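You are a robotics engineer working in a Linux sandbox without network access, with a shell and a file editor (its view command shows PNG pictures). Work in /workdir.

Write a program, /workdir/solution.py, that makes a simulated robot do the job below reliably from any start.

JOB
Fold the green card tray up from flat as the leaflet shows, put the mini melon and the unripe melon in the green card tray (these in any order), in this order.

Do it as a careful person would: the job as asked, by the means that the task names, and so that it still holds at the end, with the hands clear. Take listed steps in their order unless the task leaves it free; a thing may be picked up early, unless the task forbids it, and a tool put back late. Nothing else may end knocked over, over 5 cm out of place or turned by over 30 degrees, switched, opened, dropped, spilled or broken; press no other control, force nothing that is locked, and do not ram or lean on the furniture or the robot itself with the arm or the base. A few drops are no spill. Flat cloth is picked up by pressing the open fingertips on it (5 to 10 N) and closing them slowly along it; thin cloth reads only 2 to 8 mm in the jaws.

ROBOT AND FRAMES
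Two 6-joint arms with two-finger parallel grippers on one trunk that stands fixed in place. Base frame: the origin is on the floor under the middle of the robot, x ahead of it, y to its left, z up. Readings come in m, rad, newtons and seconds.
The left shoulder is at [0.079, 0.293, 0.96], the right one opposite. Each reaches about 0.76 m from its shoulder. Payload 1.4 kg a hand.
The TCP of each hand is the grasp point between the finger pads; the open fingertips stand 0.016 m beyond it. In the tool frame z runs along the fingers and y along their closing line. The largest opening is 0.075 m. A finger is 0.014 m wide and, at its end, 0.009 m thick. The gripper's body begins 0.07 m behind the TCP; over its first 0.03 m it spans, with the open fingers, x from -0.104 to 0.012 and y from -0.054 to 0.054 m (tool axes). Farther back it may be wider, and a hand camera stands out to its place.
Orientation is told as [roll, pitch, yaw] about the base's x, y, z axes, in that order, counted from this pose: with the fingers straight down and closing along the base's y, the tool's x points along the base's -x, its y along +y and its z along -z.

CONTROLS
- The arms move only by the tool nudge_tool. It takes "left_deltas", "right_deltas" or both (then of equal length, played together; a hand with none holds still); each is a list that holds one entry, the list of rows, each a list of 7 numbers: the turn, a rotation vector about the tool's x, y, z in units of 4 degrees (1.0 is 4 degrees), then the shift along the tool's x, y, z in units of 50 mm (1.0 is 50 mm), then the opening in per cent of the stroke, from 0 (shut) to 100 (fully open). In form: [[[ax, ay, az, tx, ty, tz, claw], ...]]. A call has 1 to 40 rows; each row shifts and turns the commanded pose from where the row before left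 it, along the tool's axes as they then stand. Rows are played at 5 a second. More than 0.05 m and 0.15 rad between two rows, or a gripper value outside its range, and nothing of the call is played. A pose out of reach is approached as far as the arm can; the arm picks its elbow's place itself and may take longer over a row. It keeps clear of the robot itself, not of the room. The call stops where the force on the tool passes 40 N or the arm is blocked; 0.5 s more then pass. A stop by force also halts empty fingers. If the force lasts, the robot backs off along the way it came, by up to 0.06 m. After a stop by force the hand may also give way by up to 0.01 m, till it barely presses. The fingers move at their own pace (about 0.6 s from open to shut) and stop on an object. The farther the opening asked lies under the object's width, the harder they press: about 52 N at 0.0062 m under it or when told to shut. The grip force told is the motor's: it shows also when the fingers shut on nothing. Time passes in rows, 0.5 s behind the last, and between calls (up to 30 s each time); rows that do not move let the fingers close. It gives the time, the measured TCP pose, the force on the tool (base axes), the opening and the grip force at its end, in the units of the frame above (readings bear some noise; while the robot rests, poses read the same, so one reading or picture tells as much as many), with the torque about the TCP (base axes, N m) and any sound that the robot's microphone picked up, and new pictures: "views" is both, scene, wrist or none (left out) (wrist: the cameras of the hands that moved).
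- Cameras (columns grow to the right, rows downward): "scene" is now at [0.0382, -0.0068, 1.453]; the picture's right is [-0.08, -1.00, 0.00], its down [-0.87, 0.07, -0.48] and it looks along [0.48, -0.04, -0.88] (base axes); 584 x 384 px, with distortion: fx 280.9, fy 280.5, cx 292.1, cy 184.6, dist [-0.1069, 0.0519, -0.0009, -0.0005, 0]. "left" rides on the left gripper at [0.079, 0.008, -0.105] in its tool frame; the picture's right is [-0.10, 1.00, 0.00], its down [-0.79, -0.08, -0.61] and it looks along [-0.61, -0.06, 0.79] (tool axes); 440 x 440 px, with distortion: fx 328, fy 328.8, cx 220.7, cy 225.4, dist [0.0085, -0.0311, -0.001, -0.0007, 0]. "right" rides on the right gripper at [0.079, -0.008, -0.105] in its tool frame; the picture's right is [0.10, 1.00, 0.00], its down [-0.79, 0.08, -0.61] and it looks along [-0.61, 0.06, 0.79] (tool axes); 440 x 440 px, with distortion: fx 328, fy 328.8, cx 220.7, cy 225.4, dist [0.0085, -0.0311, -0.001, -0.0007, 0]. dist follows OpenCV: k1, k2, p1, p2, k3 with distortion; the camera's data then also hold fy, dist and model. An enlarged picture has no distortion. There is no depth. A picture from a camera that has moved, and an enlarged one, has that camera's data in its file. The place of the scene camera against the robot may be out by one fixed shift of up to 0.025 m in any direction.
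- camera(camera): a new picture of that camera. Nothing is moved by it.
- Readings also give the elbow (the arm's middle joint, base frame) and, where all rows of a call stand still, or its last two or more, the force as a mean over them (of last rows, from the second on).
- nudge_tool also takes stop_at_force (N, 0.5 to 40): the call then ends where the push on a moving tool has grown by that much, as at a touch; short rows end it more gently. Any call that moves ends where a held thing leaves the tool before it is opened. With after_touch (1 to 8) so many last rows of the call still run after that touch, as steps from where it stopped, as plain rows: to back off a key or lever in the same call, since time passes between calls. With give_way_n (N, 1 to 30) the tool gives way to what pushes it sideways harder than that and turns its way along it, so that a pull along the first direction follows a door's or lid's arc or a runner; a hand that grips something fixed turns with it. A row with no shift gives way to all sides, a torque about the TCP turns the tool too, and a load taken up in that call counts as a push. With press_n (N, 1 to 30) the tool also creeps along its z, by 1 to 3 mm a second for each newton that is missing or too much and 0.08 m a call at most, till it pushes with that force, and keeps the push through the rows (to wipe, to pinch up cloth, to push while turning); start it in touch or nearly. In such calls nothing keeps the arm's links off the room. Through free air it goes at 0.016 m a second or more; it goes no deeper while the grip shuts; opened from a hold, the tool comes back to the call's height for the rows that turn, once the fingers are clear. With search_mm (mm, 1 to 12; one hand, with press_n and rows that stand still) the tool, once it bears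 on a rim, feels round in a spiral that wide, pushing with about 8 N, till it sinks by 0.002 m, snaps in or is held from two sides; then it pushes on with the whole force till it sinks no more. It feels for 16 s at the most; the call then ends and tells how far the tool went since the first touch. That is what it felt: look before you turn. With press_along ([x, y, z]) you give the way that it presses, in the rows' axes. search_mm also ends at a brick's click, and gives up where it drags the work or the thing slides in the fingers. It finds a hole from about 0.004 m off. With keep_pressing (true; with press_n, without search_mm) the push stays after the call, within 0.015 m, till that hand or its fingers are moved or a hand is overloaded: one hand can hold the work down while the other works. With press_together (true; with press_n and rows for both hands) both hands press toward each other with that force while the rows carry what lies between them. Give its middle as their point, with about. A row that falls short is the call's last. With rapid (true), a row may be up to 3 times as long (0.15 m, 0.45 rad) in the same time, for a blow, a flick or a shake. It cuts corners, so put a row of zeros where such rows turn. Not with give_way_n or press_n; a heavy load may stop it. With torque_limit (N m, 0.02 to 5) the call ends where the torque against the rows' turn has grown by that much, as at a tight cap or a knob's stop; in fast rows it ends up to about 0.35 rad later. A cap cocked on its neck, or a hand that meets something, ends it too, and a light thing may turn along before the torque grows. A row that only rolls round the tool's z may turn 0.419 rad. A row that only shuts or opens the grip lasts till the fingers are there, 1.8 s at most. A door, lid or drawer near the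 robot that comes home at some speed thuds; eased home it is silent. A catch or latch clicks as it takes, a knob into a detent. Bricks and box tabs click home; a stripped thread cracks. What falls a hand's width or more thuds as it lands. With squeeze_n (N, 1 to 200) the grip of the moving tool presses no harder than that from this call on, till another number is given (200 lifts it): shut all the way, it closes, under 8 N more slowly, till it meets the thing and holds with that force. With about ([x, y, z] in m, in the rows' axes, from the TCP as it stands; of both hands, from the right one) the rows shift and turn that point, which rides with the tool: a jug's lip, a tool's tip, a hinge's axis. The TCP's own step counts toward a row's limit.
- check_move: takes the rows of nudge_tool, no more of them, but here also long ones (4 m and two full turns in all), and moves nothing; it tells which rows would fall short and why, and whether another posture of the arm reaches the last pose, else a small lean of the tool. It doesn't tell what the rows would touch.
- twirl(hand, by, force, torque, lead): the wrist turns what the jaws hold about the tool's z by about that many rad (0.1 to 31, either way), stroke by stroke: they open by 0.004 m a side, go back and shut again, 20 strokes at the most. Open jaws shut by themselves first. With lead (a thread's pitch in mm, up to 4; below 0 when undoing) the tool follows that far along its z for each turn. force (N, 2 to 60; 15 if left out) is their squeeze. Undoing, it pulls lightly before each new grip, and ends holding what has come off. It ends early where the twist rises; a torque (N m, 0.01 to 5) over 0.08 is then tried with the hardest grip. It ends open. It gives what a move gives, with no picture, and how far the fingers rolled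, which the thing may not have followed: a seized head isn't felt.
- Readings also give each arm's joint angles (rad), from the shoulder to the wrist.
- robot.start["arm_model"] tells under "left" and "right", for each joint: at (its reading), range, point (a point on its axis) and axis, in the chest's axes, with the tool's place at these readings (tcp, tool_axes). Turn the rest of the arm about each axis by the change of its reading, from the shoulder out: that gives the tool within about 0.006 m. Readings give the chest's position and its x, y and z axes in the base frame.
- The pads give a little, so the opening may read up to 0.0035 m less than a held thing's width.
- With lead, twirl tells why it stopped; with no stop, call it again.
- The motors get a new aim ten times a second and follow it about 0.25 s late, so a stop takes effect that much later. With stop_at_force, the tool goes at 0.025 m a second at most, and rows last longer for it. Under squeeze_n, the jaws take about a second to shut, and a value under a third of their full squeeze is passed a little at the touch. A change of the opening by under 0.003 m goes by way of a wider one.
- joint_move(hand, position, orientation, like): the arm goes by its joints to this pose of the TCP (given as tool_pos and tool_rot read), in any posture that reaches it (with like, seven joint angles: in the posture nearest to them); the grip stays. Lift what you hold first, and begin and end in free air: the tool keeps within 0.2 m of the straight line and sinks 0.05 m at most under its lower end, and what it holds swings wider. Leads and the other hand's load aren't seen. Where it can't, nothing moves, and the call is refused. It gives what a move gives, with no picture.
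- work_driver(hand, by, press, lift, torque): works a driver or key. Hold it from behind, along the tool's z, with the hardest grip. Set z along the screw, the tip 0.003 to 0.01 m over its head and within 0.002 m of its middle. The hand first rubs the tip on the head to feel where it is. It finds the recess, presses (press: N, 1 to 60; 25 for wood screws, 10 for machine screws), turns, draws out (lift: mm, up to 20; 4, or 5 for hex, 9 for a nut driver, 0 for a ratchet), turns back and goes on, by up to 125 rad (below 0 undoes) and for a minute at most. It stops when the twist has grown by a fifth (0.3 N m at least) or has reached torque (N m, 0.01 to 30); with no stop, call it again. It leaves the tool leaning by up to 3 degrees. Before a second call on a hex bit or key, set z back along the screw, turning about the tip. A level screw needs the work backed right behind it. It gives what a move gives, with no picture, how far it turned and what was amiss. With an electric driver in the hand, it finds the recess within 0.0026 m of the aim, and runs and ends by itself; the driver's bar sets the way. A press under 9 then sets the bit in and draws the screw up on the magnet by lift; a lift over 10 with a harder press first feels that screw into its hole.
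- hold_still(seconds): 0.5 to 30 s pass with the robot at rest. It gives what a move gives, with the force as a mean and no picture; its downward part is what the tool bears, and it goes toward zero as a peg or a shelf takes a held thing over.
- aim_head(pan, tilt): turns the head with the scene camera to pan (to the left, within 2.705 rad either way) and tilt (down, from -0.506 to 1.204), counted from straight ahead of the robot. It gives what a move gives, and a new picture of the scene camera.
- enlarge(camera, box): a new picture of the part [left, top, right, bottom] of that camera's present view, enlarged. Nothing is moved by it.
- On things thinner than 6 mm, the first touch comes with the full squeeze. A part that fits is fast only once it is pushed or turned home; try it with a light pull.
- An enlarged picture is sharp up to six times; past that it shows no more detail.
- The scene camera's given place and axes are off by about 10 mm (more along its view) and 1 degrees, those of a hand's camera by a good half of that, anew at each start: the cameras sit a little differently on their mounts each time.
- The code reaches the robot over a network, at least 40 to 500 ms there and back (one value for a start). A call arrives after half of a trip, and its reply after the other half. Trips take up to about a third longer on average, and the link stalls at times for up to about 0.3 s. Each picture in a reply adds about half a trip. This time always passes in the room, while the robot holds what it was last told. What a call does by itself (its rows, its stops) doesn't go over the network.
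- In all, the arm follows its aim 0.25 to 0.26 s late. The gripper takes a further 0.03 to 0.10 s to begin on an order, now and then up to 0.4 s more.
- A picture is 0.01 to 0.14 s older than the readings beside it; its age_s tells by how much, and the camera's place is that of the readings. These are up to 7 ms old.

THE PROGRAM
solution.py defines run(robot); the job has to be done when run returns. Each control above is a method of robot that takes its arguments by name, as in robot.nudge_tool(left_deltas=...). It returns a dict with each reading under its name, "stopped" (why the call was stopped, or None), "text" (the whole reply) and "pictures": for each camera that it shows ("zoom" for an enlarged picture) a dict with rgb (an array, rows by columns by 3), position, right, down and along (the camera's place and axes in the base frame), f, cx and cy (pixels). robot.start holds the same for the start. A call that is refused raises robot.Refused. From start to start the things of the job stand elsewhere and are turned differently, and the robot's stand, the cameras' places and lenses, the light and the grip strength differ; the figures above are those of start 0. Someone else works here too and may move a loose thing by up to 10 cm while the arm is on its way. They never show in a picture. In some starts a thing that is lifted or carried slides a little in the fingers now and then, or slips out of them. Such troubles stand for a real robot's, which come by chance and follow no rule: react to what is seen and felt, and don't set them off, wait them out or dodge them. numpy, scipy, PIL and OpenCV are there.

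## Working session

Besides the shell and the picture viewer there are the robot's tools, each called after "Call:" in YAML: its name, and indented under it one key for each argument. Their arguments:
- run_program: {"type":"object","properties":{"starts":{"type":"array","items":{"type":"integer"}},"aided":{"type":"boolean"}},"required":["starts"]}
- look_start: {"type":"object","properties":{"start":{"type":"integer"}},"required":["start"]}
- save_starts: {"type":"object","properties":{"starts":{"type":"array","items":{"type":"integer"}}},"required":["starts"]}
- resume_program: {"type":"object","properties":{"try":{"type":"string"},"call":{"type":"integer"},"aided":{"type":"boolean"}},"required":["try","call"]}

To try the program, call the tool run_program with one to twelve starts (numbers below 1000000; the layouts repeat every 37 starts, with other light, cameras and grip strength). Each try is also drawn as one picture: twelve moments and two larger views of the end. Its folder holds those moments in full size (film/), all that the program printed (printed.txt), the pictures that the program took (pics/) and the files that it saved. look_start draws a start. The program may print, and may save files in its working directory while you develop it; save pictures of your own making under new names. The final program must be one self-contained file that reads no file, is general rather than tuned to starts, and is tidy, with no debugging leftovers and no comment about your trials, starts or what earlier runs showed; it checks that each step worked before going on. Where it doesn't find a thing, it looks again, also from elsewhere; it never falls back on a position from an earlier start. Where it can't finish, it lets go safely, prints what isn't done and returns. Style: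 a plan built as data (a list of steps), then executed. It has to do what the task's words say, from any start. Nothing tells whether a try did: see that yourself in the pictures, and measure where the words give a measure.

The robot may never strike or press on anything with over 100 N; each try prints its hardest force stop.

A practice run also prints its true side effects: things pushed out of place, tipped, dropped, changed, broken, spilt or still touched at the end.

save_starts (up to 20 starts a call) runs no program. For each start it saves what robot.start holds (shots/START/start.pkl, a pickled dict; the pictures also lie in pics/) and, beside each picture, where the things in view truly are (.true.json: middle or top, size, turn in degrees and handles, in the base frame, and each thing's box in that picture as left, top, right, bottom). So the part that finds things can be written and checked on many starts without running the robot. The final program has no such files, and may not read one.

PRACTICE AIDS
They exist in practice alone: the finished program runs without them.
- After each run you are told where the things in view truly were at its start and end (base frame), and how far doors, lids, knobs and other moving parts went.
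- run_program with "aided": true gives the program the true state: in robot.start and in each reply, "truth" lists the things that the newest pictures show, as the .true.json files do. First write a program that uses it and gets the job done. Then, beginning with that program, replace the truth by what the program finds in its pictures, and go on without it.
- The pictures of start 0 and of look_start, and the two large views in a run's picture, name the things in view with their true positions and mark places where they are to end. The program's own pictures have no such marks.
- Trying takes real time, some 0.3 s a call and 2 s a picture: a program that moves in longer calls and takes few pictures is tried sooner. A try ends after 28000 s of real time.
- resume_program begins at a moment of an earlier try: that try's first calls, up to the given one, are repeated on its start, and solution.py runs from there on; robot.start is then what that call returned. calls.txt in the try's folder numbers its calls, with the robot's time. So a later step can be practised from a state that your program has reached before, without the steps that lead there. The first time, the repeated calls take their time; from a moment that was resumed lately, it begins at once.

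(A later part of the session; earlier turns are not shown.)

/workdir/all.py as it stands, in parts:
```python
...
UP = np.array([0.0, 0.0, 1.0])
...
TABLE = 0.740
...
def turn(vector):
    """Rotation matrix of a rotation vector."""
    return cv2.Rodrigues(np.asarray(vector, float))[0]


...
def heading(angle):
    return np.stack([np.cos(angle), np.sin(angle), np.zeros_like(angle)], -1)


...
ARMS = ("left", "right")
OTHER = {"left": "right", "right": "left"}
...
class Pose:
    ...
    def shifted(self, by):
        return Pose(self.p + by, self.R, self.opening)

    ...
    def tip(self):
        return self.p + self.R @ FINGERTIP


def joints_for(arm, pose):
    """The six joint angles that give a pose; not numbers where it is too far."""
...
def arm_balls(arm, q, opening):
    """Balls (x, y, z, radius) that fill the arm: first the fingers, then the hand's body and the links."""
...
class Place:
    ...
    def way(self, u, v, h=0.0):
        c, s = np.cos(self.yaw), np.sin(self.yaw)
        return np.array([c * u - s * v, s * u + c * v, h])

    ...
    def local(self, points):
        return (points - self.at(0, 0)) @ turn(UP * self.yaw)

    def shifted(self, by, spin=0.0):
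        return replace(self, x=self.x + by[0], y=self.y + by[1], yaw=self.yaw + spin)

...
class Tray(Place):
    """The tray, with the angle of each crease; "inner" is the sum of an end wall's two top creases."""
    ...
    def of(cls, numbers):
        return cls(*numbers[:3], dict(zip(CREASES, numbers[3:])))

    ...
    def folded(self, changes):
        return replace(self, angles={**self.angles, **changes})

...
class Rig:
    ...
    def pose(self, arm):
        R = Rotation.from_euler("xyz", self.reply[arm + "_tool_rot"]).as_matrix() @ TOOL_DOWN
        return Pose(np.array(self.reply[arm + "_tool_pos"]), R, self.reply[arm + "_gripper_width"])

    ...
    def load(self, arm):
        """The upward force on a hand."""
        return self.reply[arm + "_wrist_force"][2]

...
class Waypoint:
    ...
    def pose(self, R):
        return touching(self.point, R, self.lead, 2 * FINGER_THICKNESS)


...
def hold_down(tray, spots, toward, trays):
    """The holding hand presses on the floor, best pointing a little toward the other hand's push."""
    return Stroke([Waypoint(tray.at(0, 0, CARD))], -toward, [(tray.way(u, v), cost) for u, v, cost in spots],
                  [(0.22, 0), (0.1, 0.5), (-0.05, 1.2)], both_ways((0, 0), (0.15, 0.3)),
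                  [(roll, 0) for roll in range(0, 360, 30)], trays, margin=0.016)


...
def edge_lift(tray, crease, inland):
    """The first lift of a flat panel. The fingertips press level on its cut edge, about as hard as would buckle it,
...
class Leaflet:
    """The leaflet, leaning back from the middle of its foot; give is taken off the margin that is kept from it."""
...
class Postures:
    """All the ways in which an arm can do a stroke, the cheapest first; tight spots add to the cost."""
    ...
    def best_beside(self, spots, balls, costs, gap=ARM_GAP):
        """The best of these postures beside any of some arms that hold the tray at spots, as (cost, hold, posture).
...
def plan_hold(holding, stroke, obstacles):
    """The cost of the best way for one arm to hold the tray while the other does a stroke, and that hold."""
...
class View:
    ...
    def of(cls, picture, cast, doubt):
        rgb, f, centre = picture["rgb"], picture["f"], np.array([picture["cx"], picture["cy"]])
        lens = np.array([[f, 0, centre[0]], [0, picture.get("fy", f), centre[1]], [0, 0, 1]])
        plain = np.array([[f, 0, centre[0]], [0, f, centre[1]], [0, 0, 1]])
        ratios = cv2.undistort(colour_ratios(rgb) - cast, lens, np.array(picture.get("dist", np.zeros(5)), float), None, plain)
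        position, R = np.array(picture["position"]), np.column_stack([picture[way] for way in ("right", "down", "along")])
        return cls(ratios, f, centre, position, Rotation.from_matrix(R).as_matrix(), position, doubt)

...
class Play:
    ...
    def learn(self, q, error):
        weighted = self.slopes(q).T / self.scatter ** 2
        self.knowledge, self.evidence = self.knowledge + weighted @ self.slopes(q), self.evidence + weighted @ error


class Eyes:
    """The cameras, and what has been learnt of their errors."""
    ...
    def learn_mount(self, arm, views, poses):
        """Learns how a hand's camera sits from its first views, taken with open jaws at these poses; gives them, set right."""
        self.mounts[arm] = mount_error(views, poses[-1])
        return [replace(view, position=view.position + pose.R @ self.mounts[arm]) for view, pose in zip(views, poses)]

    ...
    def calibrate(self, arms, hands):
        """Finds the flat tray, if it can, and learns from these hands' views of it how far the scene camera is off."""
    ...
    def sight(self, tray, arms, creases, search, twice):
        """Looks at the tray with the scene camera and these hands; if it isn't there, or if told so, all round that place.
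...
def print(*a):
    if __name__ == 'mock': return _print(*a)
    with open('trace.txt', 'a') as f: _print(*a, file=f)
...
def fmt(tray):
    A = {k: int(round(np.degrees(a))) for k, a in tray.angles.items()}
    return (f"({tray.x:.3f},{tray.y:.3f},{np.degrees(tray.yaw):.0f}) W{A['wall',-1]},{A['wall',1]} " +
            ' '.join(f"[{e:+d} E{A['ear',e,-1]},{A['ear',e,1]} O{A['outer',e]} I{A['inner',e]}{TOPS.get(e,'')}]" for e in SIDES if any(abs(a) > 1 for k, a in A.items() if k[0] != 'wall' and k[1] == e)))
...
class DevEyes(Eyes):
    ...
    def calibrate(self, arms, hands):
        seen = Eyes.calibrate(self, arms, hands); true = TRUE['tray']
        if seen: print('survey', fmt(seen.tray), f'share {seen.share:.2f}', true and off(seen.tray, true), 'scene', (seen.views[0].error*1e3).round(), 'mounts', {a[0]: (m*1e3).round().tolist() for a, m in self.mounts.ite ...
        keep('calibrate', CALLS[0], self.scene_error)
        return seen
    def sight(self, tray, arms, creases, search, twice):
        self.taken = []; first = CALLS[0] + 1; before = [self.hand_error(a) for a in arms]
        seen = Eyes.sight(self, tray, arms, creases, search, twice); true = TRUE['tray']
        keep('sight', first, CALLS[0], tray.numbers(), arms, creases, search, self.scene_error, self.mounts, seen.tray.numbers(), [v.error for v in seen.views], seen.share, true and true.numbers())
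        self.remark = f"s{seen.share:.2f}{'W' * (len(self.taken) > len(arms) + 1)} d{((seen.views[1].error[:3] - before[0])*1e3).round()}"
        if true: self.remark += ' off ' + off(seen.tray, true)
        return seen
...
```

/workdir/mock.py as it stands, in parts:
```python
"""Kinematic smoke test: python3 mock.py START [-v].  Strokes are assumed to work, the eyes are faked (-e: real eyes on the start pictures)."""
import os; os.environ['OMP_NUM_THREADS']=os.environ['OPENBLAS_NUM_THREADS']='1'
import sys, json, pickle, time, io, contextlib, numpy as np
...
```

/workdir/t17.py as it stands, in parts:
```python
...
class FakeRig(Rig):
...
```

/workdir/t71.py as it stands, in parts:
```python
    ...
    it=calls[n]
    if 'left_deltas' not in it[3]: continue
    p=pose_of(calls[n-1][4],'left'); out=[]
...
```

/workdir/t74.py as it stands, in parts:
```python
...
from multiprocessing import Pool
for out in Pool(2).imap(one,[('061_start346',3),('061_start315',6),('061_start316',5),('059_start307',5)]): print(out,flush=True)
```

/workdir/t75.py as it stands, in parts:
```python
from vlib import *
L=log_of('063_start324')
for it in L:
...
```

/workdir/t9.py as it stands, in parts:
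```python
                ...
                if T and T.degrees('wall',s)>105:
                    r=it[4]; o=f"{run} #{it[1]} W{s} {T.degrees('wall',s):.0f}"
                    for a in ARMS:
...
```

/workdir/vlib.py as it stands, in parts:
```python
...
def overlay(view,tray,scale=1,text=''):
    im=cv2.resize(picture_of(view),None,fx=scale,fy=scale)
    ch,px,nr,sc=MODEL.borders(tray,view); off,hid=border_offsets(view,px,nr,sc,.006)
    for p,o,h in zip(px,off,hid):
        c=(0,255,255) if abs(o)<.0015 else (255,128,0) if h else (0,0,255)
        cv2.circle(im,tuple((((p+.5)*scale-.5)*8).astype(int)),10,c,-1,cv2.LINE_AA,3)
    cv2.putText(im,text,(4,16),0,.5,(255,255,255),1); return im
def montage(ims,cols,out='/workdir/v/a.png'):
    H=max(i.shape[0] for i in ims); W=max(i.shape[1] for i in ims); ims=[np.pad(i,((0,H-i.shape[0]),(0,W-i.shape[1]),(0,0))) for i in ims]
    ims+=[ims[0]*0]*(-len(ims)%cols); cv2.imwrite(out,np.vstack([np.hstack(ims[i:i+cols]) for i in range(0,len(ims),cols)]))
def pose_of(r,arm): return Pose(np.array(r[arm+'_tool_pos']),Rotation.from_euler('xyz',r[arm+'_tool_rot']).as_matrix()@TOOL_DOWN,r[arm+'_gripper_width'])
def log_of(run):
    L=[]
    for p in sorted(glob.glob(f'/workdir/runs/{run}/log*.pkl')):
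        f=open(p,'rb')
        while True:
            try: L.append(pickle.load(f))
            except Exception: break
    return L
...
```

```bash
cd /workdir && cat > t77.py <<'E'
exec(open('t17.py').read().split("if __name__")[0])
import builtins
run='063_start327'
_fit=fit_tray; ON=[False]
def fit_tray(tray,creases,views,errors):
    s=_fit(tray,creases,views,errors)
    if ON[0]: builtins.print('   from',fmt(tray),len(creases),'\n     ->',fmt(s.tray),f'share {s.share:.2f} merit {s.merit:.0f}',s.borne.round(),s.due.round())
    return s
Eyes.sight.__globals__['fit_tray']=fit_tray
L=log_of(run); FakeRig.N=327; rig=FakeRig(L); eyes=Eyes(rig); eyes.casts=rig.casts
last=next(it for it in L if it[0]=='calibrate')[1]; pics=[n for n in range(1,last+1) if rig.calls[n][5]]
arms=[];hands=[]
for arm in ARMS:
    V=[];P=[]
    for n in pics:
        if rig.calls[n][3]['camera']==arm: rig.span=[n]; V.append(eyes.hand(arm)); P.append(rig.pose(arm))
    for v in eyes.learn_mount(arm,V[-3:],P[-3:]): arms.append(arm); hands.append(v)
rig.span=pics; seen=eyes.calibrate(arms,hands)
for it in [it for it in L if it[0]=='sight']:
    _,first,last,guess,arms,creases,search,serr,mounts,got,errs,share,true=it
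    if first>=304: break
    if share>.75:
        for a,e in zip(arms,errs[1:]):
            n=next(n for n in range(first,last+1) if rig.calls[n][3].get('camera')==a); eyes.plays[a].learn(np.delete(rig.calls[n][4][a+'_joint angles'],2),e)
state=rig.calls[first][4]; builtins.print(first,fmt(Tray.of(guess)))
P=lambda n: load(glob.glob(f'runs/062_start327/pics/{n:03d}_*.png')[0])
for hand,zoom,scene in ((346,347,348),(362,363,364)):
    def call(control,camera,**k):
        p=P(zoom if control=='enlarge' else scene if camera=='scene' else hand)
        rig.reply={**state,'pictures':{'zoom' if control=='enlarge' else camera:p}}; return rig.reply
    rig.call=call; ON[0]=True
    g=Tray.of(guess).shifted((0,-0.0)); s=eyes.sight(g,['right'],(),False,False); builtins.print('=>',fmt(s.tray))
montage([overlay(v,s.tray,2) for v in s.views],2)
E
time python3 t77.py
```

```text
306 (0.362,0.014,-89) W90,79 [-1 E96,103 O2 I-3] [+1 E90,95 O0 I1]
   from (0.362,0.014,-89) W90,79 [-1 E96,103 O2 I-3] [+1 E90,95 O0 I1] 0 
     -> (0.369,0.009,-82) W90,79 [-1 E96,103 O1 I-3] [+1 E90,95 O-1 I1] share 0.29 merit -30 [53. 24.] [223.  44.]
   from (0.379,-0.028,-81) W90,79 [-1 E96,103 O2 I-3] [+1 E90,95 O0 I1] 0 
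     -> (0.376,-0.028,-82) W90,80 [-1 E96,103 O1 I-3] [+1 E90,95 O-1 I2] share 0.62 merit 66 [141.  44.] [253.  44.]
   from (0.379,-0.028,-81) W90,79 [-1 E96,103 O2 I-3] [+1 E90,95 O0 I1] 6 
     -> (0.372,-0.027,-82) W45,78 [-1 E8,110 O3 I-3] [+1 E3,94 O1 I1] share 0.93 merit 144 [210.  43.] [230.  43.]
   from (0.376,-0.028,-82) W90,79 [-1 E96,103 O2 I-3] [+1 E90,95 O0 I1] 6 
     -> (0.372,-0.027,-82) W45,78 [-1 E8,110 O3 I-3] [+1 E3,94 O1 I1] share 0.93 merit 145 [211.  43.] [229.  43.]
=> (0.372,-0.027,-82) W45,78 [-1 E8,110 O3 I-3] [+1 E3,94 O1 I1]
   from (0.362,0.014,-89) W90,79 [-1 E96,103 O2 I-3] [+1 E90,95 O0 I1] 0 
     -> (0.369,0.014,-81) W90,79 [-1 E96,103 O1 I-3] [+1 E90,95 O-1 I1] share 0.29 merit -30 [52. 23.] [222.  43.]
   from (0.384,-0.032,-83) W90,79 [-1 E96,103 O2 I-3] [+1 E90,95 O0 I1] 0 
     -> (0.376,-0.028,-82) W90,80 [-1 E96,103 O1 I-3] [+1 E90,95 O-1 I2] share 0.63 merit 67 [142.  43.] [251.  44.]
   from (0.384,-0.032,-83) W90,79 [-1 E96,103 O2 I-3] [+1 E90,95 O0 I1] 6 
     -> (0.377,-0.028,-82) W95,81 [-1 E99,92 O1 I-3] [+1 E-3,96 O-1 I2] share 0.84 merit 97 [142.  43.] [175.  44.]
   from (0.376,-0.028,-82) W90,79 [-1 E96,103 O2 I-3] [+1 E90,95 O0 I1] 6 
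     -> (0.373,-0.027,-82) W45,78 [-1 E8,92 O3 I-3] [+1 E3,94 O0 I1] share 0.93 merit 148 [216.  43.] [234.  43.]
=> (0.373,-0.027,-82) W45,78 [-1 E8,92 O3 I-3] [+1 E3,94 O0 I1]
real	0m35.509s
user	0m25.902s
sys	0m7.231s
```

```bash
cd /workdir && python3 tr.py 063 324 | cut -c1-520; sed -n 40,107p src/c_rig.py; sed -n 148,161p src/a_arm.py
```

```text
--- 324
survey (.442,-.002,-40) W-2,-1 share .90 None scene [-28 -10 14 3 -4 -6] mounts {'l': [3.0, -2.0, 5.0], 'r': [2.0, -1.0, 2.0]}; melons m [.767 -.246 .771] u [.752 -.147 .771]; leaflet [.683 .182] 50 False
#23 29s lift far W; hold [42 -24] l at [7 126 6] z(.13,.10) x179; at edge 13 dz 4 True l [8 122 5] F[-8 3 3] w.2; lifted l [8 103 50] F[8 11 1] w.2; SEE l (.441,-.002,-39) W-2,19
#47 86s lift near W; hold [-0 21] r at [-6 -139 -1] z(-.00,-.10) x180; at edge 2 dz 1 True r [-6 -145 3] F[-1 -9 -2] w.0; lifted r [-6 -138 49] F[-0 -15 -1] w.0; SEE r (.441,-.001,-39) W-3,18
#74 130s lift near W; hold [-0 22] r at [-7 -139 -1] z(.00,-.10) x-180; at edge 3 dz 1 True r [-5 -145 3] F[0 -9 -2] w.0; lifted r [-5 -138 49] F[0 -15 -1] w.0; SEE r (.441,-.002,-39) W-2,17 [-1 E2,0 O2 I0] ; SEE l (.441,-.002,-39) W-1,12 [-1 E2,1 O2 I0]
#95 160s lift near W; hold [-2 21] r at [-6 -139 -1] z(-.00,-.10) x180; at edge 3 dz 0 True r [-5 -146 4] F[-2 -9 -1] w.0; lifted r [-5 -137 48] F[1 -12 -2] w.0; SEE r (.440,-.003,-39) W0,13 [-1 E3,1] [+1 E-1,1] ; SEE l (.441,-.003,-39) W-1,13 [-1 E3,1 O2 I0] [+1 E0,0]
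#125 205s lift near W; hold [-2 21] r at [-6 -139 -1] z(-.00,-.10) x180; at edge 2 dz 1 True r [-6 -146 5] F[-2 -11 -1] w.0; lifted r [-6 -138 49] F[-2 -16 -1] w.0; SEE r (.440,-.003,-39) W0,14 [-1 E3,1 O2 I-1] [+1 E-1,1] ; SEE l (.440,-.003,-39) W0,14 [-1 E4,1 O2 I-1] [+1 E0,0]
#155 250s lift near W; hold [-1 22] r at [-6 -139 -1] z(-.00,-.10) x180; at edge 3 dz 1 True r [-5 -146 5] F[-0 -10 -1] w.0; lifted r [-5 -138 49] F[-0 -14 -1] w.0; STOP #175 row4 l 40N; !! right hand was stopped: row4 l 40N; SEE l (.438,-.006,-40) W1,14 [-1 E4,1 O2 I-1] [+1 E0,1 O1 I-3] s.90W
#187 298s lift near W; hold [-1 21] r at [-4 -137 -3] z(.25,-.10) x1; at edge 4 dz -2 True r [-5 -142 3] F[-2 -6 -2] w.2; lifted r [-5 -134 49] F[1 -14 0] w.2; STOP #207 row5 l 40N; !! right hand was stopped: row5 l 40N; SEE l (.437,-.009,-40) W2,14 [-1 E5,1 O2 I-1] [+1 E1,0 O2 I-3] s.91W; Stopped: could not lift near W Not done: raise Ws; turn ears in; close right end; close left end; bring tray within reach; put melons in tray; last look.
        self.clicks += str(self.reply["heard"]).count("click")
        return self.reply

    def play(self, arm, goals, step=ROW_SHIFT, **options):
        """Takes a hand through the poses in straight lines, and tells whether it was stopped."""
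        poses = [self.told[arm]]
        for goal in goals:
            start = poses[-1]
            shift, spin = goal.p - start.p, turn_vector(start.R.T @ goal.R)
            count = int(np.ceil(max(np.linalg.norm(shift) / step, np.linalg.norm(spin) / ROW_TURN, 1)))
            poses += [Pose(start.p + t * shift, start.R @ turn(t * spin), start.opening + t * (goal.opening - start.opening))
                      for t in np.arange(1, count + 1) / count]
        rows = [numbers([*turn_vector(a.R.T @ b.R) / np.radians(4), *a.R.T @ (b.p - a.p) / 0.05,
                         np.clip(100 * b.opening / FULL_OPENING, 0, 100)]) for a, b in zip(poses, poses[1:])]
        for first in range(0, len(rows), ROWS_A_CALL):
            if self.call("nudge_tool", **{arm + "_deltas": [rows[first:first + ROWS_A_CALL]]}, **options)["stopped"]:
                self.told[arm] = self.pose(arm).opened(poses[min(first + ROWS_A_CALL, len(rows))].opening)
                self.unsure.update(ARMS)
                return True
        self.told[arm] = poses[-1]
        return False

    def move(self, arm, goals, step=ROW_SHIFT, **options):
        """The same, for a way on which nothing should stop the hand."""
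        if self.play(arm, goals, step, **options):
            raise StepFailed(f"the {arm} hand was stopped: {self.reply['stopped']}")

    def arrives(self, arm, goal, within):
        """Whether a hand is so near its goal; one that is not is given a moment more."""
        if length(self.pose(arm).p - goal.p) > within:
            self.wait(1)
        return length(self.pose(arm).p - goal.p) <= within

    def astray(self, arm):
        """Whether a hand in free air is off its aim, as after rows that the robot left out."""
        pose, told = self.pose(arm), self.told[arm]
        return length(pose.p - told.p) > 0.008 or length(turn_vector(pose.R.T @ told.R)) > 0.05

    def resettle(self, arm):
        """After a stop or a press the robot's own aim for the hand is not known; this sets it anew, in free air."""
        if arm in self.unsure or self.astray(arm):
            self.told[arm] = pose = self.pose(arm).opened(self.told[arm].opening)
            with suppress(StepFailed):
                self.call("joint_move", hand=arm, position=numbers(pose.p), like=self.reply[arm + "_joint angles"],
                          orientation=numbers(Rotation.from_matrix(pose.R @ TOOL_DOWN).as_euler("xyz")))
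                self.unsure.discard(arm)

    def touch_down(self, arm, pose, above):
        """Lowers a hand toward a pose and on, till it bears on something; gives the height of the touch, if any."""
        self.move(arm, [pose.shifted(UP * above)], step=0.01)
        free = min(self.load(arm), 2.5)
        for depth in np.arange(0.008 - above, 0.016, 0.005):
            self.move(arm, [pose.shifted(-UP * depth)], step=0.005)
            if self.load(arm) > free + 4:
                return self.pose(arm).p[2] + 0.25 * (self.pose(arm).p[2] - self.told[arm].p[2] - 0.0015)
        return None

    def bear_down(self, arm, force):
        """A hand that touches presses straight down, by stages so as not to overshoot, and keeps on till it is moved."""
        for stage in (*np.arange(max(self.load(arm), 0) + 9, force - 3, 8), force):
            self.play(arm, [self.told[arm]] * 5, press_n=float(stage), keep_pressing=True, press_along=numbers(-self.told[arm].R[2]))
            self.told[arm] = self.pose(arm).opened(self.told[arm].opening)
        self.unsure.add(arm)

    def wait(self, seconds):
        self.call("hold_still", seconds=seconds)




def pushing_joints(arm, pose, force):
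    """The aim under which the soft joints hold this pose and push with the fingertips."""
    q = joints_for(arm, pose)
    _, points, directions = chain(arm, q)
    return q + np.moveaxis(dot(directions, np.cross(pose.tip - points, force)), 0, -1) / JOINT_STIFFNESS


def pushing(arm, pose, force):
    q = pushing_joints(arm, pose, force)
    return pose if np.isnan(q).any() else chain(arm, q, pose.opening)[0]
```

```bash
cd /workdir && for r in 056 057 058 059 060 061 063; do for d in runs/${r}_start*; do n=${d##*start}; python3 tr.py $r $n 2>/dev/null | grep -E "lift (near|far) W" | sed -E "s/^/$n /; s/aim [lr] s[.0-9W]+; //g; s/SEE [lr] \(([^)]*)\) (W[-0-9,]+)[^;]*/\2/g" | cut -c1-230; done; done | grep near | head -90
```

```text
114 #74 146s lift near W; hold [48 25] r at [45 -133 1] z(-.00,-.10) x180; at edge 5 dz 4 True r [47 -138 9] F[0 -12 -1] w.2; lifted r [46 -115 55] F[1 2 2] w.2 (.373,.210,-42) W51,12 ; W22,11
117 #102 215s lift near W; aim l W++4 O++4; aim r W++5 O++5; hold [45 24] r at [72 -133 1] z(-.13,-.10) x179; at edge 4 dz 4 True r [75 -137 9] F[-1 -5 0] w.0; lifted r [76 -114 56] F[2 -13 2] w.0 (.446,.165,-61) W52,12 ; W21,16
121 #177 366s lift near W; aim r W-+5; aim l s.65W off 19mm W-+6 W+-4; hold [42 -0] l at [-26 -137 7] z(.25,-.10) x2; at edge 40 dz 1 False l [-21 -107 10] F[-0 -1 -2] w.1; W15,-4
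122 #45 94s lift near W; aim r W-+4; hold [46 23] r at [52 -131 -2] z(.00,-.10) x-180; at edge 8 dz 1 True r [53 -132 4] F[-1 -10 -1] w.1; lifted r [52 -110 50] F[-2 -12 2] w.1 (.388,.089,-28) W50,14 ; W21,11
123 #64 153s lift near W; aim r E+-+4; hold [45 25] r at [48 -132 -2] z(-.13,-.10) x179; at edge 5 dz 0 True r [49 -136 4] F[0 -7 -1] w.2; lifted r [49 -114 51] F[-0 -11 0] w.2 (.395,.059,-37) W49,16 ; W22,13
124 #46 103s lift near W; hold [86 24] r at [71 -135 3] z(-.25,-.10) x179; at edge 4 dz 2 True r [73 -140 7] F[0 -10 -1] w.0; lifted r [73 -119 52] F[2 -11 0] w.0 (.298,.146,-58) W49,13 ; W20,11
125 #60 149s lift near W; hold [44 25] r at [41 -135 -3] z(-.25,-.10) x179; at edge 5 dz -3 True r [43 -139 2] F[-1 -5 -2] w.0; lifted r [43 -115 49] F[1 -13 2] w.0 (.359,.160,-55) W52,15 ; W22,12
128 #63 162s lift near W; aim l W+-4; aim r W+-4; hold [45 23] r at [47 -136 -1] z(.00,-.10) x-180; at edge 5 dz 1 True r [49 -140 5] F[0 -6 -1] w.0; lifted r [49 -119 50] F[1 -11 1] w.0 (.378,.072,-58) W48,16 ; W20,12
131 #60 156s lift near W; aim l E--+5; aim r E--+5; hold [-46 23] r at [-36 -125 -2] z(-.00,-.10) x180; at edge 6 dz 1 True r [-33 -128 5] F[-0 -12 0] w.0; lifted r [-33 -106 51] F[1 -12 0] w.0 (.384,.132,-41) W51,15 ; W23,13
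137 #116 240s lift near W; aim l W-+9 W++9 E--+4 E-++5; aim r W-+9 W++9 E--+5 E-++5; hold [45 25] r at [80 -136 -2] z(-.13,-.10) x179; at edge 7 dz 1 True r [82 -138 6] F[-0 -12 1] w.0; lifted r [82 -114 53] F[0 -12 1] w.0 (.427,.
139 #47 108s lift near W; hold [-1 21] r at [-6 -138 -2] z(-.00,-.10) x180; at edge 5 dz 1 True r [-4 -142 4] F[-1 -6 -1] w.2; lifted r [-4 -133 48] F[1 -15 -1] w.2 (.429,.000,-39) W18,15 [-1 E0,0 O2 I0(t-0)] [+1 E0,0 O2 I0(t-0)];
139 #75 157s lift near W; hold [-1 22] r at [-7 -138 -2] z(-.00,-.10) x180; at edge 5 dz 0 True r [-5 -142 4] F[-1 -9 0] w.0; lifted r [-5 -118 49] F[-0 -11 0] w.0 (.428,-.001,-39) W52,15 ; W23,16
146 #47 95s lift near W; hold [-46 24] r at [-34 -128 -5] z(-.00,-.10) x180; at edge 7 dz -3 True r [-31 -129 0] F[-0 -8 -1] w.1; lifted r [-32 -107 46] F[-2 -11 1] w.1 (.447,.000,-30) W49,15 ; W22,12
186 #88 186s lift near W; aim l W-+8 E--+4; aim r W-+8 E--+4; hold [47 11] r at [77 -134 -5] z(-.25,-.10) x179; at edge 7 dz -1 True r [79 -136 3] F[1 -6 -3] w.0; lifted r [80 -114 50] F[2 -11 1] w.0 (.418,.107,-66) W50,12 ; W23,1
192 #65 181s lift near W; aim l E--+5; aim r E--+5; hold [47 22] r at [50 -136 -3] z(-.13,-.10) x179; at edge 7 dz 2 True r [51 -138 6] F[1 -8 -2] w.0; lifted r [52 -114 54] F[1 -11 1] w.0 (.431,.173,-66) W51,14 ; W22,13
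198 #74 168s lift near W; hold [45 11] r at [69 -132 4] z(-.13,-.10) x179; at edge 4 dz 2 True r [71 -136 6] F[2 -9 -0] w.0; lifted r [72 -115 53] F[1 -13 2] w.0 (.351,.203,-47) W50,45 ; W21,46
200 #72 158s lift near W; hold [87 22] r at [77 -130 0] z(-.13,-.10) x179; at edge 6 dz 1 True r [79 -133 5] F[0 -10 -2] w.0; lifted r [79 -112 51] F[-0 -13 2] w.0 (.389,.066,-46) W50,15 ; W22,12
201 #89 179s lift near W; aim l W++4; aim r W++5; hold [-2 25] r at [21 -137 1] z(-.13,-.10) x179; at edge 4 dz -5 False r [21 -142 -2] F[1 -10 0] w.0; lifted r [21 -120 43] F[1 -10 2] w.0 (.344,-.039,-66) W48,42 ; W20,47
203 #63 192s lift near W; aim l W-+4 E--+4; aim r W-+4 E--+4; hold [-45 23] r at [-29 -130 -2] z(-.13,-.10) x179; at edge 5 dz -0 True r [-27 -134 5] F[0 -14 -1] w.0; lifted r [-27 -111 52] F[2 -12 0] w.0 (.415,.154,-54) W52,15 ; 
208 #64 149s lift near W; hold [85 23] r at [74 -132 -1] z(-.13,-.10) x179; at edge 4 dz 1 True r [75 -137 5] F[-0 -5 -1] w.1; lifted r [75 -116 52] F[-1 -12 2] w.1 (.372,.103,-44) W51,15 ; W21,12
209 #77 179s lift near W; hold [-0 23] r at [18 -133 -1] z(-.13,-.10) x179; at edge 5 dz 2 True r [20 -137 7] F[-0 -8 -1] w.0; lifted r [20 -115 52] F[0 -12 2] w.0 (.399,.041,-48) W50,14 ; W21,10
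210 #101 226s lift near W; aim l E--+4; aim r E--+4; hold [-85 24] r at [-79 -132 -1] z(-.25,-.10) x178; at edge 9 dz -3 True r [-78 -133 2] F[-1 -3 -1] w.0; lifted r [-77 -112 47] F[2 -11 2] w.0 (.402,-.005,-58) W46,14 ; W20,13
215 #62 167s lift near W; hold [45 24] r at [44 -128 -2] z(-.13,-.10) x179; at edge 5 dz -2 True r [45 -132 2] F[-0 -9 -1] w.1; lifted r [45 -110 49] F[-1 -12 0] w.1 (.383,.113,-32) W50,14 ; W21,13
216 #47 115s lift near W; hold [45 23] r at [42 -133 0] z(-.13,-.10) x179; at edge 4 dz 2 True r [42 -138 6] F[0 -7 -1] w.0; lifted r [43 -118 52] F[-1 -11 1] w.0 (.357,.089,-59) W47,14 ; W18,11
218 #104 279s lift near W; hold [-5 24] r at [-26 -133 -1] z(.13,-.10) x1; at edge 7 dz -1 True r [-27 -135 4] F[-1 -10 -1] w.0; lifted r [-26 -113 51] F[0 -1 1] w.0 (.409,.130,-25) W50,46 ; W23,46
300 #59 151s lift near W; hold [85 25] r at [72 -132 -2] z(-.13,-.10) x179; at edge 4 dz -0 True r [76 -137 3] F[-0 -9 -2] w.2; lifted r [75 -117 49] F[1 -11 2] w.2; W21,13
301 #72 180s lift near W; hold [44 26] r at [22 -140 0] z(.13,-.10) x1; at edge 4 dz -2 True r [20 -145 3] F[0 -2 -1] w.2; lifted r [20 -124 49] F[-1 -12 2] w.2; W21,45
302 #101 238s lift near W; hold [47 10] r at [70 -131 0] z(-.13,-.10) x179; at edge 5 dz 2 True r [74 -135 7] F[2 -13 0] w.0; lifted r [75 -112 55] F[1 -11 2] w.0; W21,20
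303 #63 160s lift near W; hold [48 23] r at [52 -134 -5] z(-.13,-.10) x179; at edge 4 dz 1 True r [52 -139 6] F[-2 -4 -0] w.0; lifted r [53 -116 53] F[1 -12 2] w.0; W21,11
304 #217 415s lift near W; hold [2 25] r at [78 -138 -1] z(-.25,-.10) x-1; at edge 6 dz -7 False r [80 -141 -4] F[-2 -6 -2] w.2; lifted r [85 -117 39] F[2 -8 -2] w.2; W19,15
305 #60 146s lift near W; hold [-46 23] r at [-28 -131 -5] z(-.13,-.10) x179; at edge 7 dz -0 True r [-27 -133 5] F[1 -6 -2] w.0; lifted r [-27 -111 52] F[0 -14 3] w.0; W22,12
306 #159 352s lift near W; hold [44 11] r at [82 -128 -4] z(-.13,-.10) x179; at edge 3 dz 1 True r [82 -134 5] F[0 -9 -1] w.0; lifted r [83 -111 51] F[-0 -12 1] w.0; W24,16
307 #44 98s lift near W; hold [45 24] r at [51 -131 -0] z(-.00,-.10) x180; at edge 8 dz 0 True r [53 -132 4] F[-1 -6 -1] w.0; lifted r [52 -111 50] F[-1 -11 1] w.0; W20,13
308 #62 130s lift near W; hold [84 24] r at [77 -129 -1] z(-.13,-.10) x179; at edge 5 dz 0 True r [80 -134 3] F[1 -5 -2] w.3; lifted r [80 -113 49] F[-2 -11 1] w.3; W20,14
309 #74 158s lift near W; hold [44 -2] r at [69 -131 2] z(-.13,-.10) x179; at edge 4 dz 3 True r [71 -136 7] F[-0 -1 -2] w.0; lifted r [71 -113 55] F[1 -9 1] w.0; W22,46
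310 #84 218s lift near W; hold [45 25] r at [43 -134 -3] z(-.25,-.10) x179; at edge 4 dz -2 True r [46 -139 3] F[-0 -5 -0] w.0; lifted r [46 -117 48] F[2 -12 2] w.0; W21,50
311 #72 173s lift near W; hold [-47 23] r at [-28 -130 5] z(-.13,-.10) x179; at edge 5 dz 4 True r [-27 -134 9] F[-0 -10 -1] w.2; lifted r [-26 -113 55] F[1 -13 2] w.2; W20,15
304 #222 422s lift near W; hold [1 24] r at [77 -137 -2] z(-.25,-.10) x-1; at edge 5 dz -8 False r [78 -140 -3] F[5 -9 -1] w.2; lifted r [83 -113 41] F[7 -10 -1] w.2; W20,21
309 #88 167s lift near W; hold [-47 27] r at [39 -137 2] z(-.25,-.19) x-3; at edge 7 dz 3 True r [41 -139 9] F[-3 -2 -1] w.1; lifted r [31 -82 55] F[3 -3 1] w.1; W10,43
310 #62 170s lift near W; hold [44 23] r at [43 -134 -4] z(-.25,-.10) x179; at edge 4 dz -2 True r [46 -139 2] F[0 -8 -1] w.0; lifted r [45 -116 49] F[2 -12 3] w.0; W22,11
88 #59 146s lift near W; hold [50 26] r at [44 -134 -1] z(-.13,-.10) x179; at edge 4 dz -2 True r [46 -139 3] F[-0 -5 -0] w.3; lifted r [46 -116 49] F[0 -12 2] w.3; W24,13
312 #74 157s lift near W; hold [-0 22] r at [20 -134 -1] z(-.13,-.10) x179; at edge 4 dz -7 False r [21 -139 -3] F[1 -9 1] w.0; lifted r [21 -119 40] F[0 -10 1] w.0; W21,45
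313 #62 154s lift near W; hold [45 27] r at [49 -133 -1] z(.00,-.10) x-180; at edge 7 dz 1 True r [50 -135 4] F[1 -7 -2] w.1; lifted r [50 -114 49] F[2 -12 2] w.1; W21,11
314 #62 158s lift near W; hold [-46 23] r at [-32 -131 -4] z(-.13,-.10) x179; at edge 6 dz 0 True r [-31 -134 6] F[0 -10 -1] w.1; lifted r [-30 -110 52] F[1 -15 2] w.1; W22,13
315 #60 126s lift near W; hold [83 21] l at [83 -130 1] z(.13,-.10) x1; at edge -1 dz -5 False l [82 -140 -1] F[0 -6 -2] w.1; lifted l [81 -114 44] F[-2 -12 2] w.1; W24,14
316 #59 127s lift near W; hold [87 25] r at [72 -126 -2] z(-.13,-.10) x179; at edge 5 dz -2 True r [74 -130 2] F[1 -6 -1] w.1; lifted r [74 -107 50] F[-0 -14 2] w.1; W23,13
317 #45 94s lift near W; hold [1 24] r at [-7 -131 -3] z(-.13,-.10) x179; at edge 8 dz -1 True r [-5 -131 3] F[1 -10 -0] w.2; lifted r [-5 -110 49] F[1 -13 2] w.2; W21,13
318 #62 152s lift near W; hold [-43 24] r at [-23 -134 -4] z(-.13,-.10) x179; at edge 5 dz -3 True r [-23 -137 3] F[1 -10 -1] w.0; lifted r [-22 -115 48] F[1 -12 2] w.0; W20,11
319 #62 155s lift near W; hold [-46 24] r at [-31 -132 -1] z(-.13,-.10) x179; at edge 6 dz 3 True r [-28 -135 7] F[-1 -3 -3] w.2; lifted r [-28 -115 53] F[3 -12 2] w.2; W21,14
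320 #61 134s lift near W; hold [-0 23] r at [19 -132 -1] z(-.13,-.10) x179; at edge 5 dz 2 True r [20 -136 7] F[-0 -8 1] w.0; lifted r [20 -114 52] F[0 -12 1] w.0; W19,12
321 #118 255s lift near W; hold [-84 24] r at [-79 -132 -2] z(-.25,-.10) x178; at edge 9 dz -3 True r [-78 -132 2] F[0 -3 -1] w.1; lifted r [-77 -111 47] F[1 -12 2] w.1; W21,12
346 #102 190s lift near W; hold [-45 24] r at [37 -136 5] z(-.25,-.19) x-3; at edge 4 dz 4 True r [40 -141 9] F[-2 -5 -0] w.0; lifted r [29 -84 55] F[4 -5 0] w.0; W9,43
347 #59 137s lift near W; hold [48 26] r at [42 -134 -7] z(-.25,-.10) x179; at edge 5 dz -3 True r [44 -138 3] F[-1 -5 -3] w.3; lifted r [44 -115 49] F[2 -13 3] w.3; W23,16
324 #47 86s lift near W; hold [-0 21] r at [-6 -139 -1] z(-.00,-.10) x180; at edge 2 dz 1 True r [-6 -145 3] F[-1 -9 -2] w.0; lifted r [-6 -138 49] F[-0 -15 -1] w.0; W-3,18
324 #74 130s lift near W; hold [-0 22] r at [-7 -139 -1] z(.00,-.10) x-180; at edge 3 dz 1 True r [-5 -145 3] F[0 -9 -2] w.0; lifted r [-5 -138 49] F[0 -15 -1] w.0; W-2,17; W-1,12
324 #95 160s lift near W; hold [-2 21] r at [-6 -139 -1] z(-.00,-.10) x180; at edge 3 dz 0 True r [-5 -146 4] F[-2 -9 -1] w.0; lifted r [-5 -137 48] F[1 -12 -2] w.0; W0,13; W-1,13
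324 #125 205s lift near W; hold [-2 21] r at [-6 -139 -1] z(-.00,-.10) x180; at edge 2 dz 1 True r [-6 -146 5] F[-2 -11 -1] w.0; lifted r [-6 -138 49] F[-2 -16 -1] w.0; W0,14; W0,14
324 #155 250s lift near W; hold [-1 22] r at [-6 -139 -1] z(-.00,-.10) x180; at edge 3 dz 1 True r [-5 -146 5] F[-0 -10 -1] w.0; lifted r [-5 -138 49] F[-0 -14 -1] w.0; STOP #175 row4 l 40N; !! right hand was stopped: row4 l 40N; 
324 #187 298s lift near W; hold [-1 21] r at [-4 -137 -3] z(.25,-.10) x1; at edge 4 dz -2 True r [-5 -142 3] F[-2 -6 -2] w.2; lifted r [-5 -134 49] F[1 -14 0] w.2; STOP #207 row5 l 40N; !! right hand was stopped: row5 l 40N; W2,14
327 #62 154s lift near W; hold [48 24] r at [44 -133 0] z(-.00,-.10) x180; at edge 2 dz -6 False r [45 -140 -3] F[-0 -10 -2] w.0; lifted r [45 -118 41] F[2 -13 2] w.0; W22,12
```

```bash
cd /workdir && cat > t78.py <<'E'
import os; os.environ['OMP_NUM_THREADS']=os.environ['OPENBLAS_NUM_THREADS']='1'
from vlib import *
import builtins,re
pr=builtins.print
leaf=Leaflet(np.array([.683,.182,TABLE]),heading(np.radians(50)))
for place in ((.441,-.002,-39),(.378,.072,-58),(.415,.154,-54),(.357,.089,-59),(.388,.089,-28),(.344,-.039,-66),(.402,-.005,-58)):
    tray=Tray(place[0],place[1],np.radians(place[2])).folded({('wall',1):np.radians(15)})
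    stroke=edge_lift(tray,('wall',-1),lambda p:.1); out=[]
    for k,vs in ((8,(0,.013,.026)),(30,(0,.013,.026)),(60,(0,.013,.026)),(100,(0,.013,.026))):
        spots=[(u,v,k*v) for u in (-0.085,-0.045,0.0,0.045,0.085) for v in vs]
        holding=hold_down(tray,spots,tray.way(0,-1),stroke.trays)
        cost,hold=plan_hold(holding,stroke,[leaf] if place[2]==-39 else [])
        P=Postures(OTHER[hold.arm],stroke,[]); q=joints_for(hold.arm,hold.pose(0))
        c,_,i=P.best_beside(hold.pose(0).tip[None],arm_balls(hold.arm,q,0.0)[None],[0])
        out.append(f"k{k}: {cost:.2f} hold {(tray.local(hold.pose(0).tip)[:2]*1e3).round()} at {(tray.local(P[i].pose(0).tip)[0]*1e3).round()} z{(P[i].R[:,2]@turn(UP*tray.yaw))[:2].round(2)}")
    pr(place,' | '.join(out))
for run in ['063_start324','063_start327','061_start313','061_start317','061_start320','061_start321','061_start319','061_start316']:
    L=log_of(run); txt=open(f'runs/{run}/printed.txt').read(); calls=[it for it in L if it[0]=='call']
    rows=[]
    for i,it in enumerate(calls):
        if it[3].get('keep_pressing') and it[3]['press_n']==24 and it[1]<130:
            arm='left' if 'left_deltas' in it[3] else 'right'; z0=it[4][arm+'_tool_pos'][2]
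            rows.append(f"#{it[1]} "+' '.join(f"{np.linalg.norm(c[4][arm+'_wrist_force']):.0f}/{(c[4][arm+'_tool_pos'][2]-z0)*1e3:.0f}" for c in calls[i:i+20] if c[2]=='nudge_tool'))
    pr(run,*rows[:3],sep='\n   ')
E
python3 t78.py
```

```text
(0.441, -0.002, -39) k8: 0.93 hold [-45.  26.] at -25.0 z[-0.13 -0.1 ] | k30: 1.50 hold [-45.  26.] at -25.0 z[-0.13 -0.1 ] | k60: 1.82 hold [-85.  -0.] at -50.0 z[-0.25 -0.1 ] | k100: 1.82 hold [-85.  -0.] at -50.0 z[-0.25 -0.1 ]
(0.378, 0.072, -58) k8: 1.08 hold [85. 26.] at 80.0 z[-0.13 -0.1 ] | k30: 1.65 hold [85. 26.] at 80.0 z[-0.13 -0.1 ] | k60: 2.18 hold [-45.  -0.] at -0.0 z[-0.25 -0.1 ] | k100: 2.18 hold [-45.  -0.] at -0.0 z[-0.25 -0.1 ]
(0.415, 0.154, -54) k8: 1.02 hold [85. 26.] at 80.0 z[-0.13 -0.1 ] | k30: 1.59 hold [85. 26.] at 80.0 z[-0.13 -0.1 ] | k60: 1.87 hold [45.  0.] at 80.0 z[-0.25 -0.1 ] | k100: 1.87 hold [45.  0.] at 80.0 z[-0.25 -0.1 ]
(0.357, 0.089, -59) k8: 1.08 hold [85. 26.] at 80.0 z[-0.13 -0.1 ] | k30: 1.65 hold [85. 26.] at 80.0 z[-0.13 -0.1 ] | k60: 2.23 hold [45. 13.] at 80.0 z[-0.13 -0.1 ] | k100: 2.25 hold [0. 0.] at 50.0 z[-0.25 -0.1 ]
(0.388, 0.089, -28) k8: 0.79 hold [45. 26.] at 50.0 z[-0.13 -0.1 ] | k30: 1.36 hold [45. 26.] at 50.0 z[-0.13 -0.1 ] | k60: 1.82 hold [-85.  -0.] at -50.0 z[-0.25 -0.1 ] | k100: 1.82 hold [-85.  -0.] at -50.0 z[-0.25 -0.1 ]
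(0.344, -0.039, -66) k8: 1.48 hold [45. 26.] at 80.0 z[-0.13 -0.1 ] | k30: 1.94 hold [45. 13.] at 80.0 z[-0.13 -0.1 ] | k60: 2.33 hold [45. 13.] at 80.0 z[-0.13 -0.1 ] | k100: 2.44 hold [0. 0.] at 50.0 z[-0.25 -0.1 ]
(0.402, -0.005, -58) k8: 1.09 hold [-0. 26.] at 0.0 z[-0.13 -0.1 ] | k30: 1.66 hold [-0. 26.] at 0.0 z[-0.13 -0.1 ] | k60: 2.09 hold [-45.  -0.] at -0.0 z[-0.25 -0.1 ] | k100: 2.09 hold [-45.  -0.] at -0.0 z[-0.25 -0.1 ]
063_start324
   #32 26/0 25/0 25/0 25/0 25/0 24/0 24/0 25/0 26/0 27/0 27/0 26/0 26/0 2/81 1/326
   #60 25/0 25/0 26/0 24/0 25/0 25/0 24/0 25/0 27/2 25/0 24/0 23/0 25/0 24/0
   #104 24/0 26/-0 25/-0 25/-0 25/-0 25/-0 25/-0 24/-0 27/2 24/-0 25/-0 6/78 4/78 4/330
063_start327
   #32 25/0 26/0 25/0 26/-0 25/-0 26/-0 26/-0 25/0 26/-0 26/-0 26/-0 4/82 2/328 3/328
   #70 25/0 25/0 25/0 24/0 24/0 25/0 24/0 25/0 24/0 25/0 25/0 26/0 24/0 25/0 2/79
   #111 25/0 24/0 24/0 24/0 26/-0 25/-0 25/-0 25/-0 25/-0 25/-0 1/80 1/80 4/150
061_start313
   #31 27/0 25/0 25/0 26/0 26/0 26/0 25/0 25/0 26/0 25/0 26/0 28/0 2/83 4/324 2/323
   #71 25/0 25/0 24/0 25/0 25/0 24/0 25/0 26/0 24/0 25/0 25/0 25/0 25/0 25/-0
   #127 26/0 25/-0 24/-0 25/-0 24/-0 25/-0 28/-0 24/-0 25/-0 26/-0 26/-1 27/-1 26/-0 26/-0 28/-1
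061_start317
   #31 25/0 26/0 25/0 26/0 25/0 24/0 26/0 26/0 25/0 25/0 25/0 25/0 4/79 2/318 3/318
   #57 25/0 24/0 24/0 25/0 24/0 25/0 24/0 24/0 24/0 24/0 25/0 24/0 24/0 24/0
   #114 26/0 23/0 25/0 25/0 24/0 24/0 27/-0 25/-0 27/-0 25/-0 26/-0 26/-0 26/-0 2/89
061_start320
   #31 28/0 26/0 26/0 26/0 26/0 26/0 26/0 26/0 26/0 24/0 27/0 27/-0 2/82 8/151
   #71 23/0 24/0 24/0 25/-1 25/-1 24/-1 24/-1 24/-1 24/-1 25/-1 25/-1 23/-1 25/-1 25/-1
   #127 24/0 25/-0 26/-0 26/-0 26/-0 26/-0 27/-0 26/-0 26/-0 26/-0 25/-0 26/-0 26/-0 26/-0 26/-0
061_start321
   #60 27/0 26/0 26/0 26/0 26/0 26/0 26/0 26/0 27/-0 26/0 25/0 26/0 27/0 26/0 3/79
   #127 25/0 23/0 25/0 24/0 24/0 24/0 24/0 24/0 24/0 25/0 23/0 25/0 26/-0 24/-0
061_start319
   #31 27/0 26/0 25/0 27/0 26/0 25/0 25/0 26/0 25/0 26/0 26/0 27/-0 2/84 1/325 1/325
   #71 26/0 25/0 25/0 25/0 25/0 25/0 26/0 26/0 26/0 25/0 26/-0 26/-0 25/-0 25/-0
   #114 24/0 24/0 25/0 26/0 25/0 25/0 25/0 25/0 25/0 25/0 24/0 24/0 26/0 2/80
061_start316
   #45 25/0 26/0 26/0 25/0 25/0 25/0 26/0 25/0 26/0 25/0 26/0 25/0 2/80 5/318 4/318
   #72 24/0 26/0 24/0 23/0 25/0 25/0 24/0 24/0 25/0 25/0 25/0 25/0 2/78 5/154
   #97 26/0 26/0 25/0 25/0 26/-0 25/-0 26/-0 25/-0 26/0 26/0 26/0 2/85 2/164
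```

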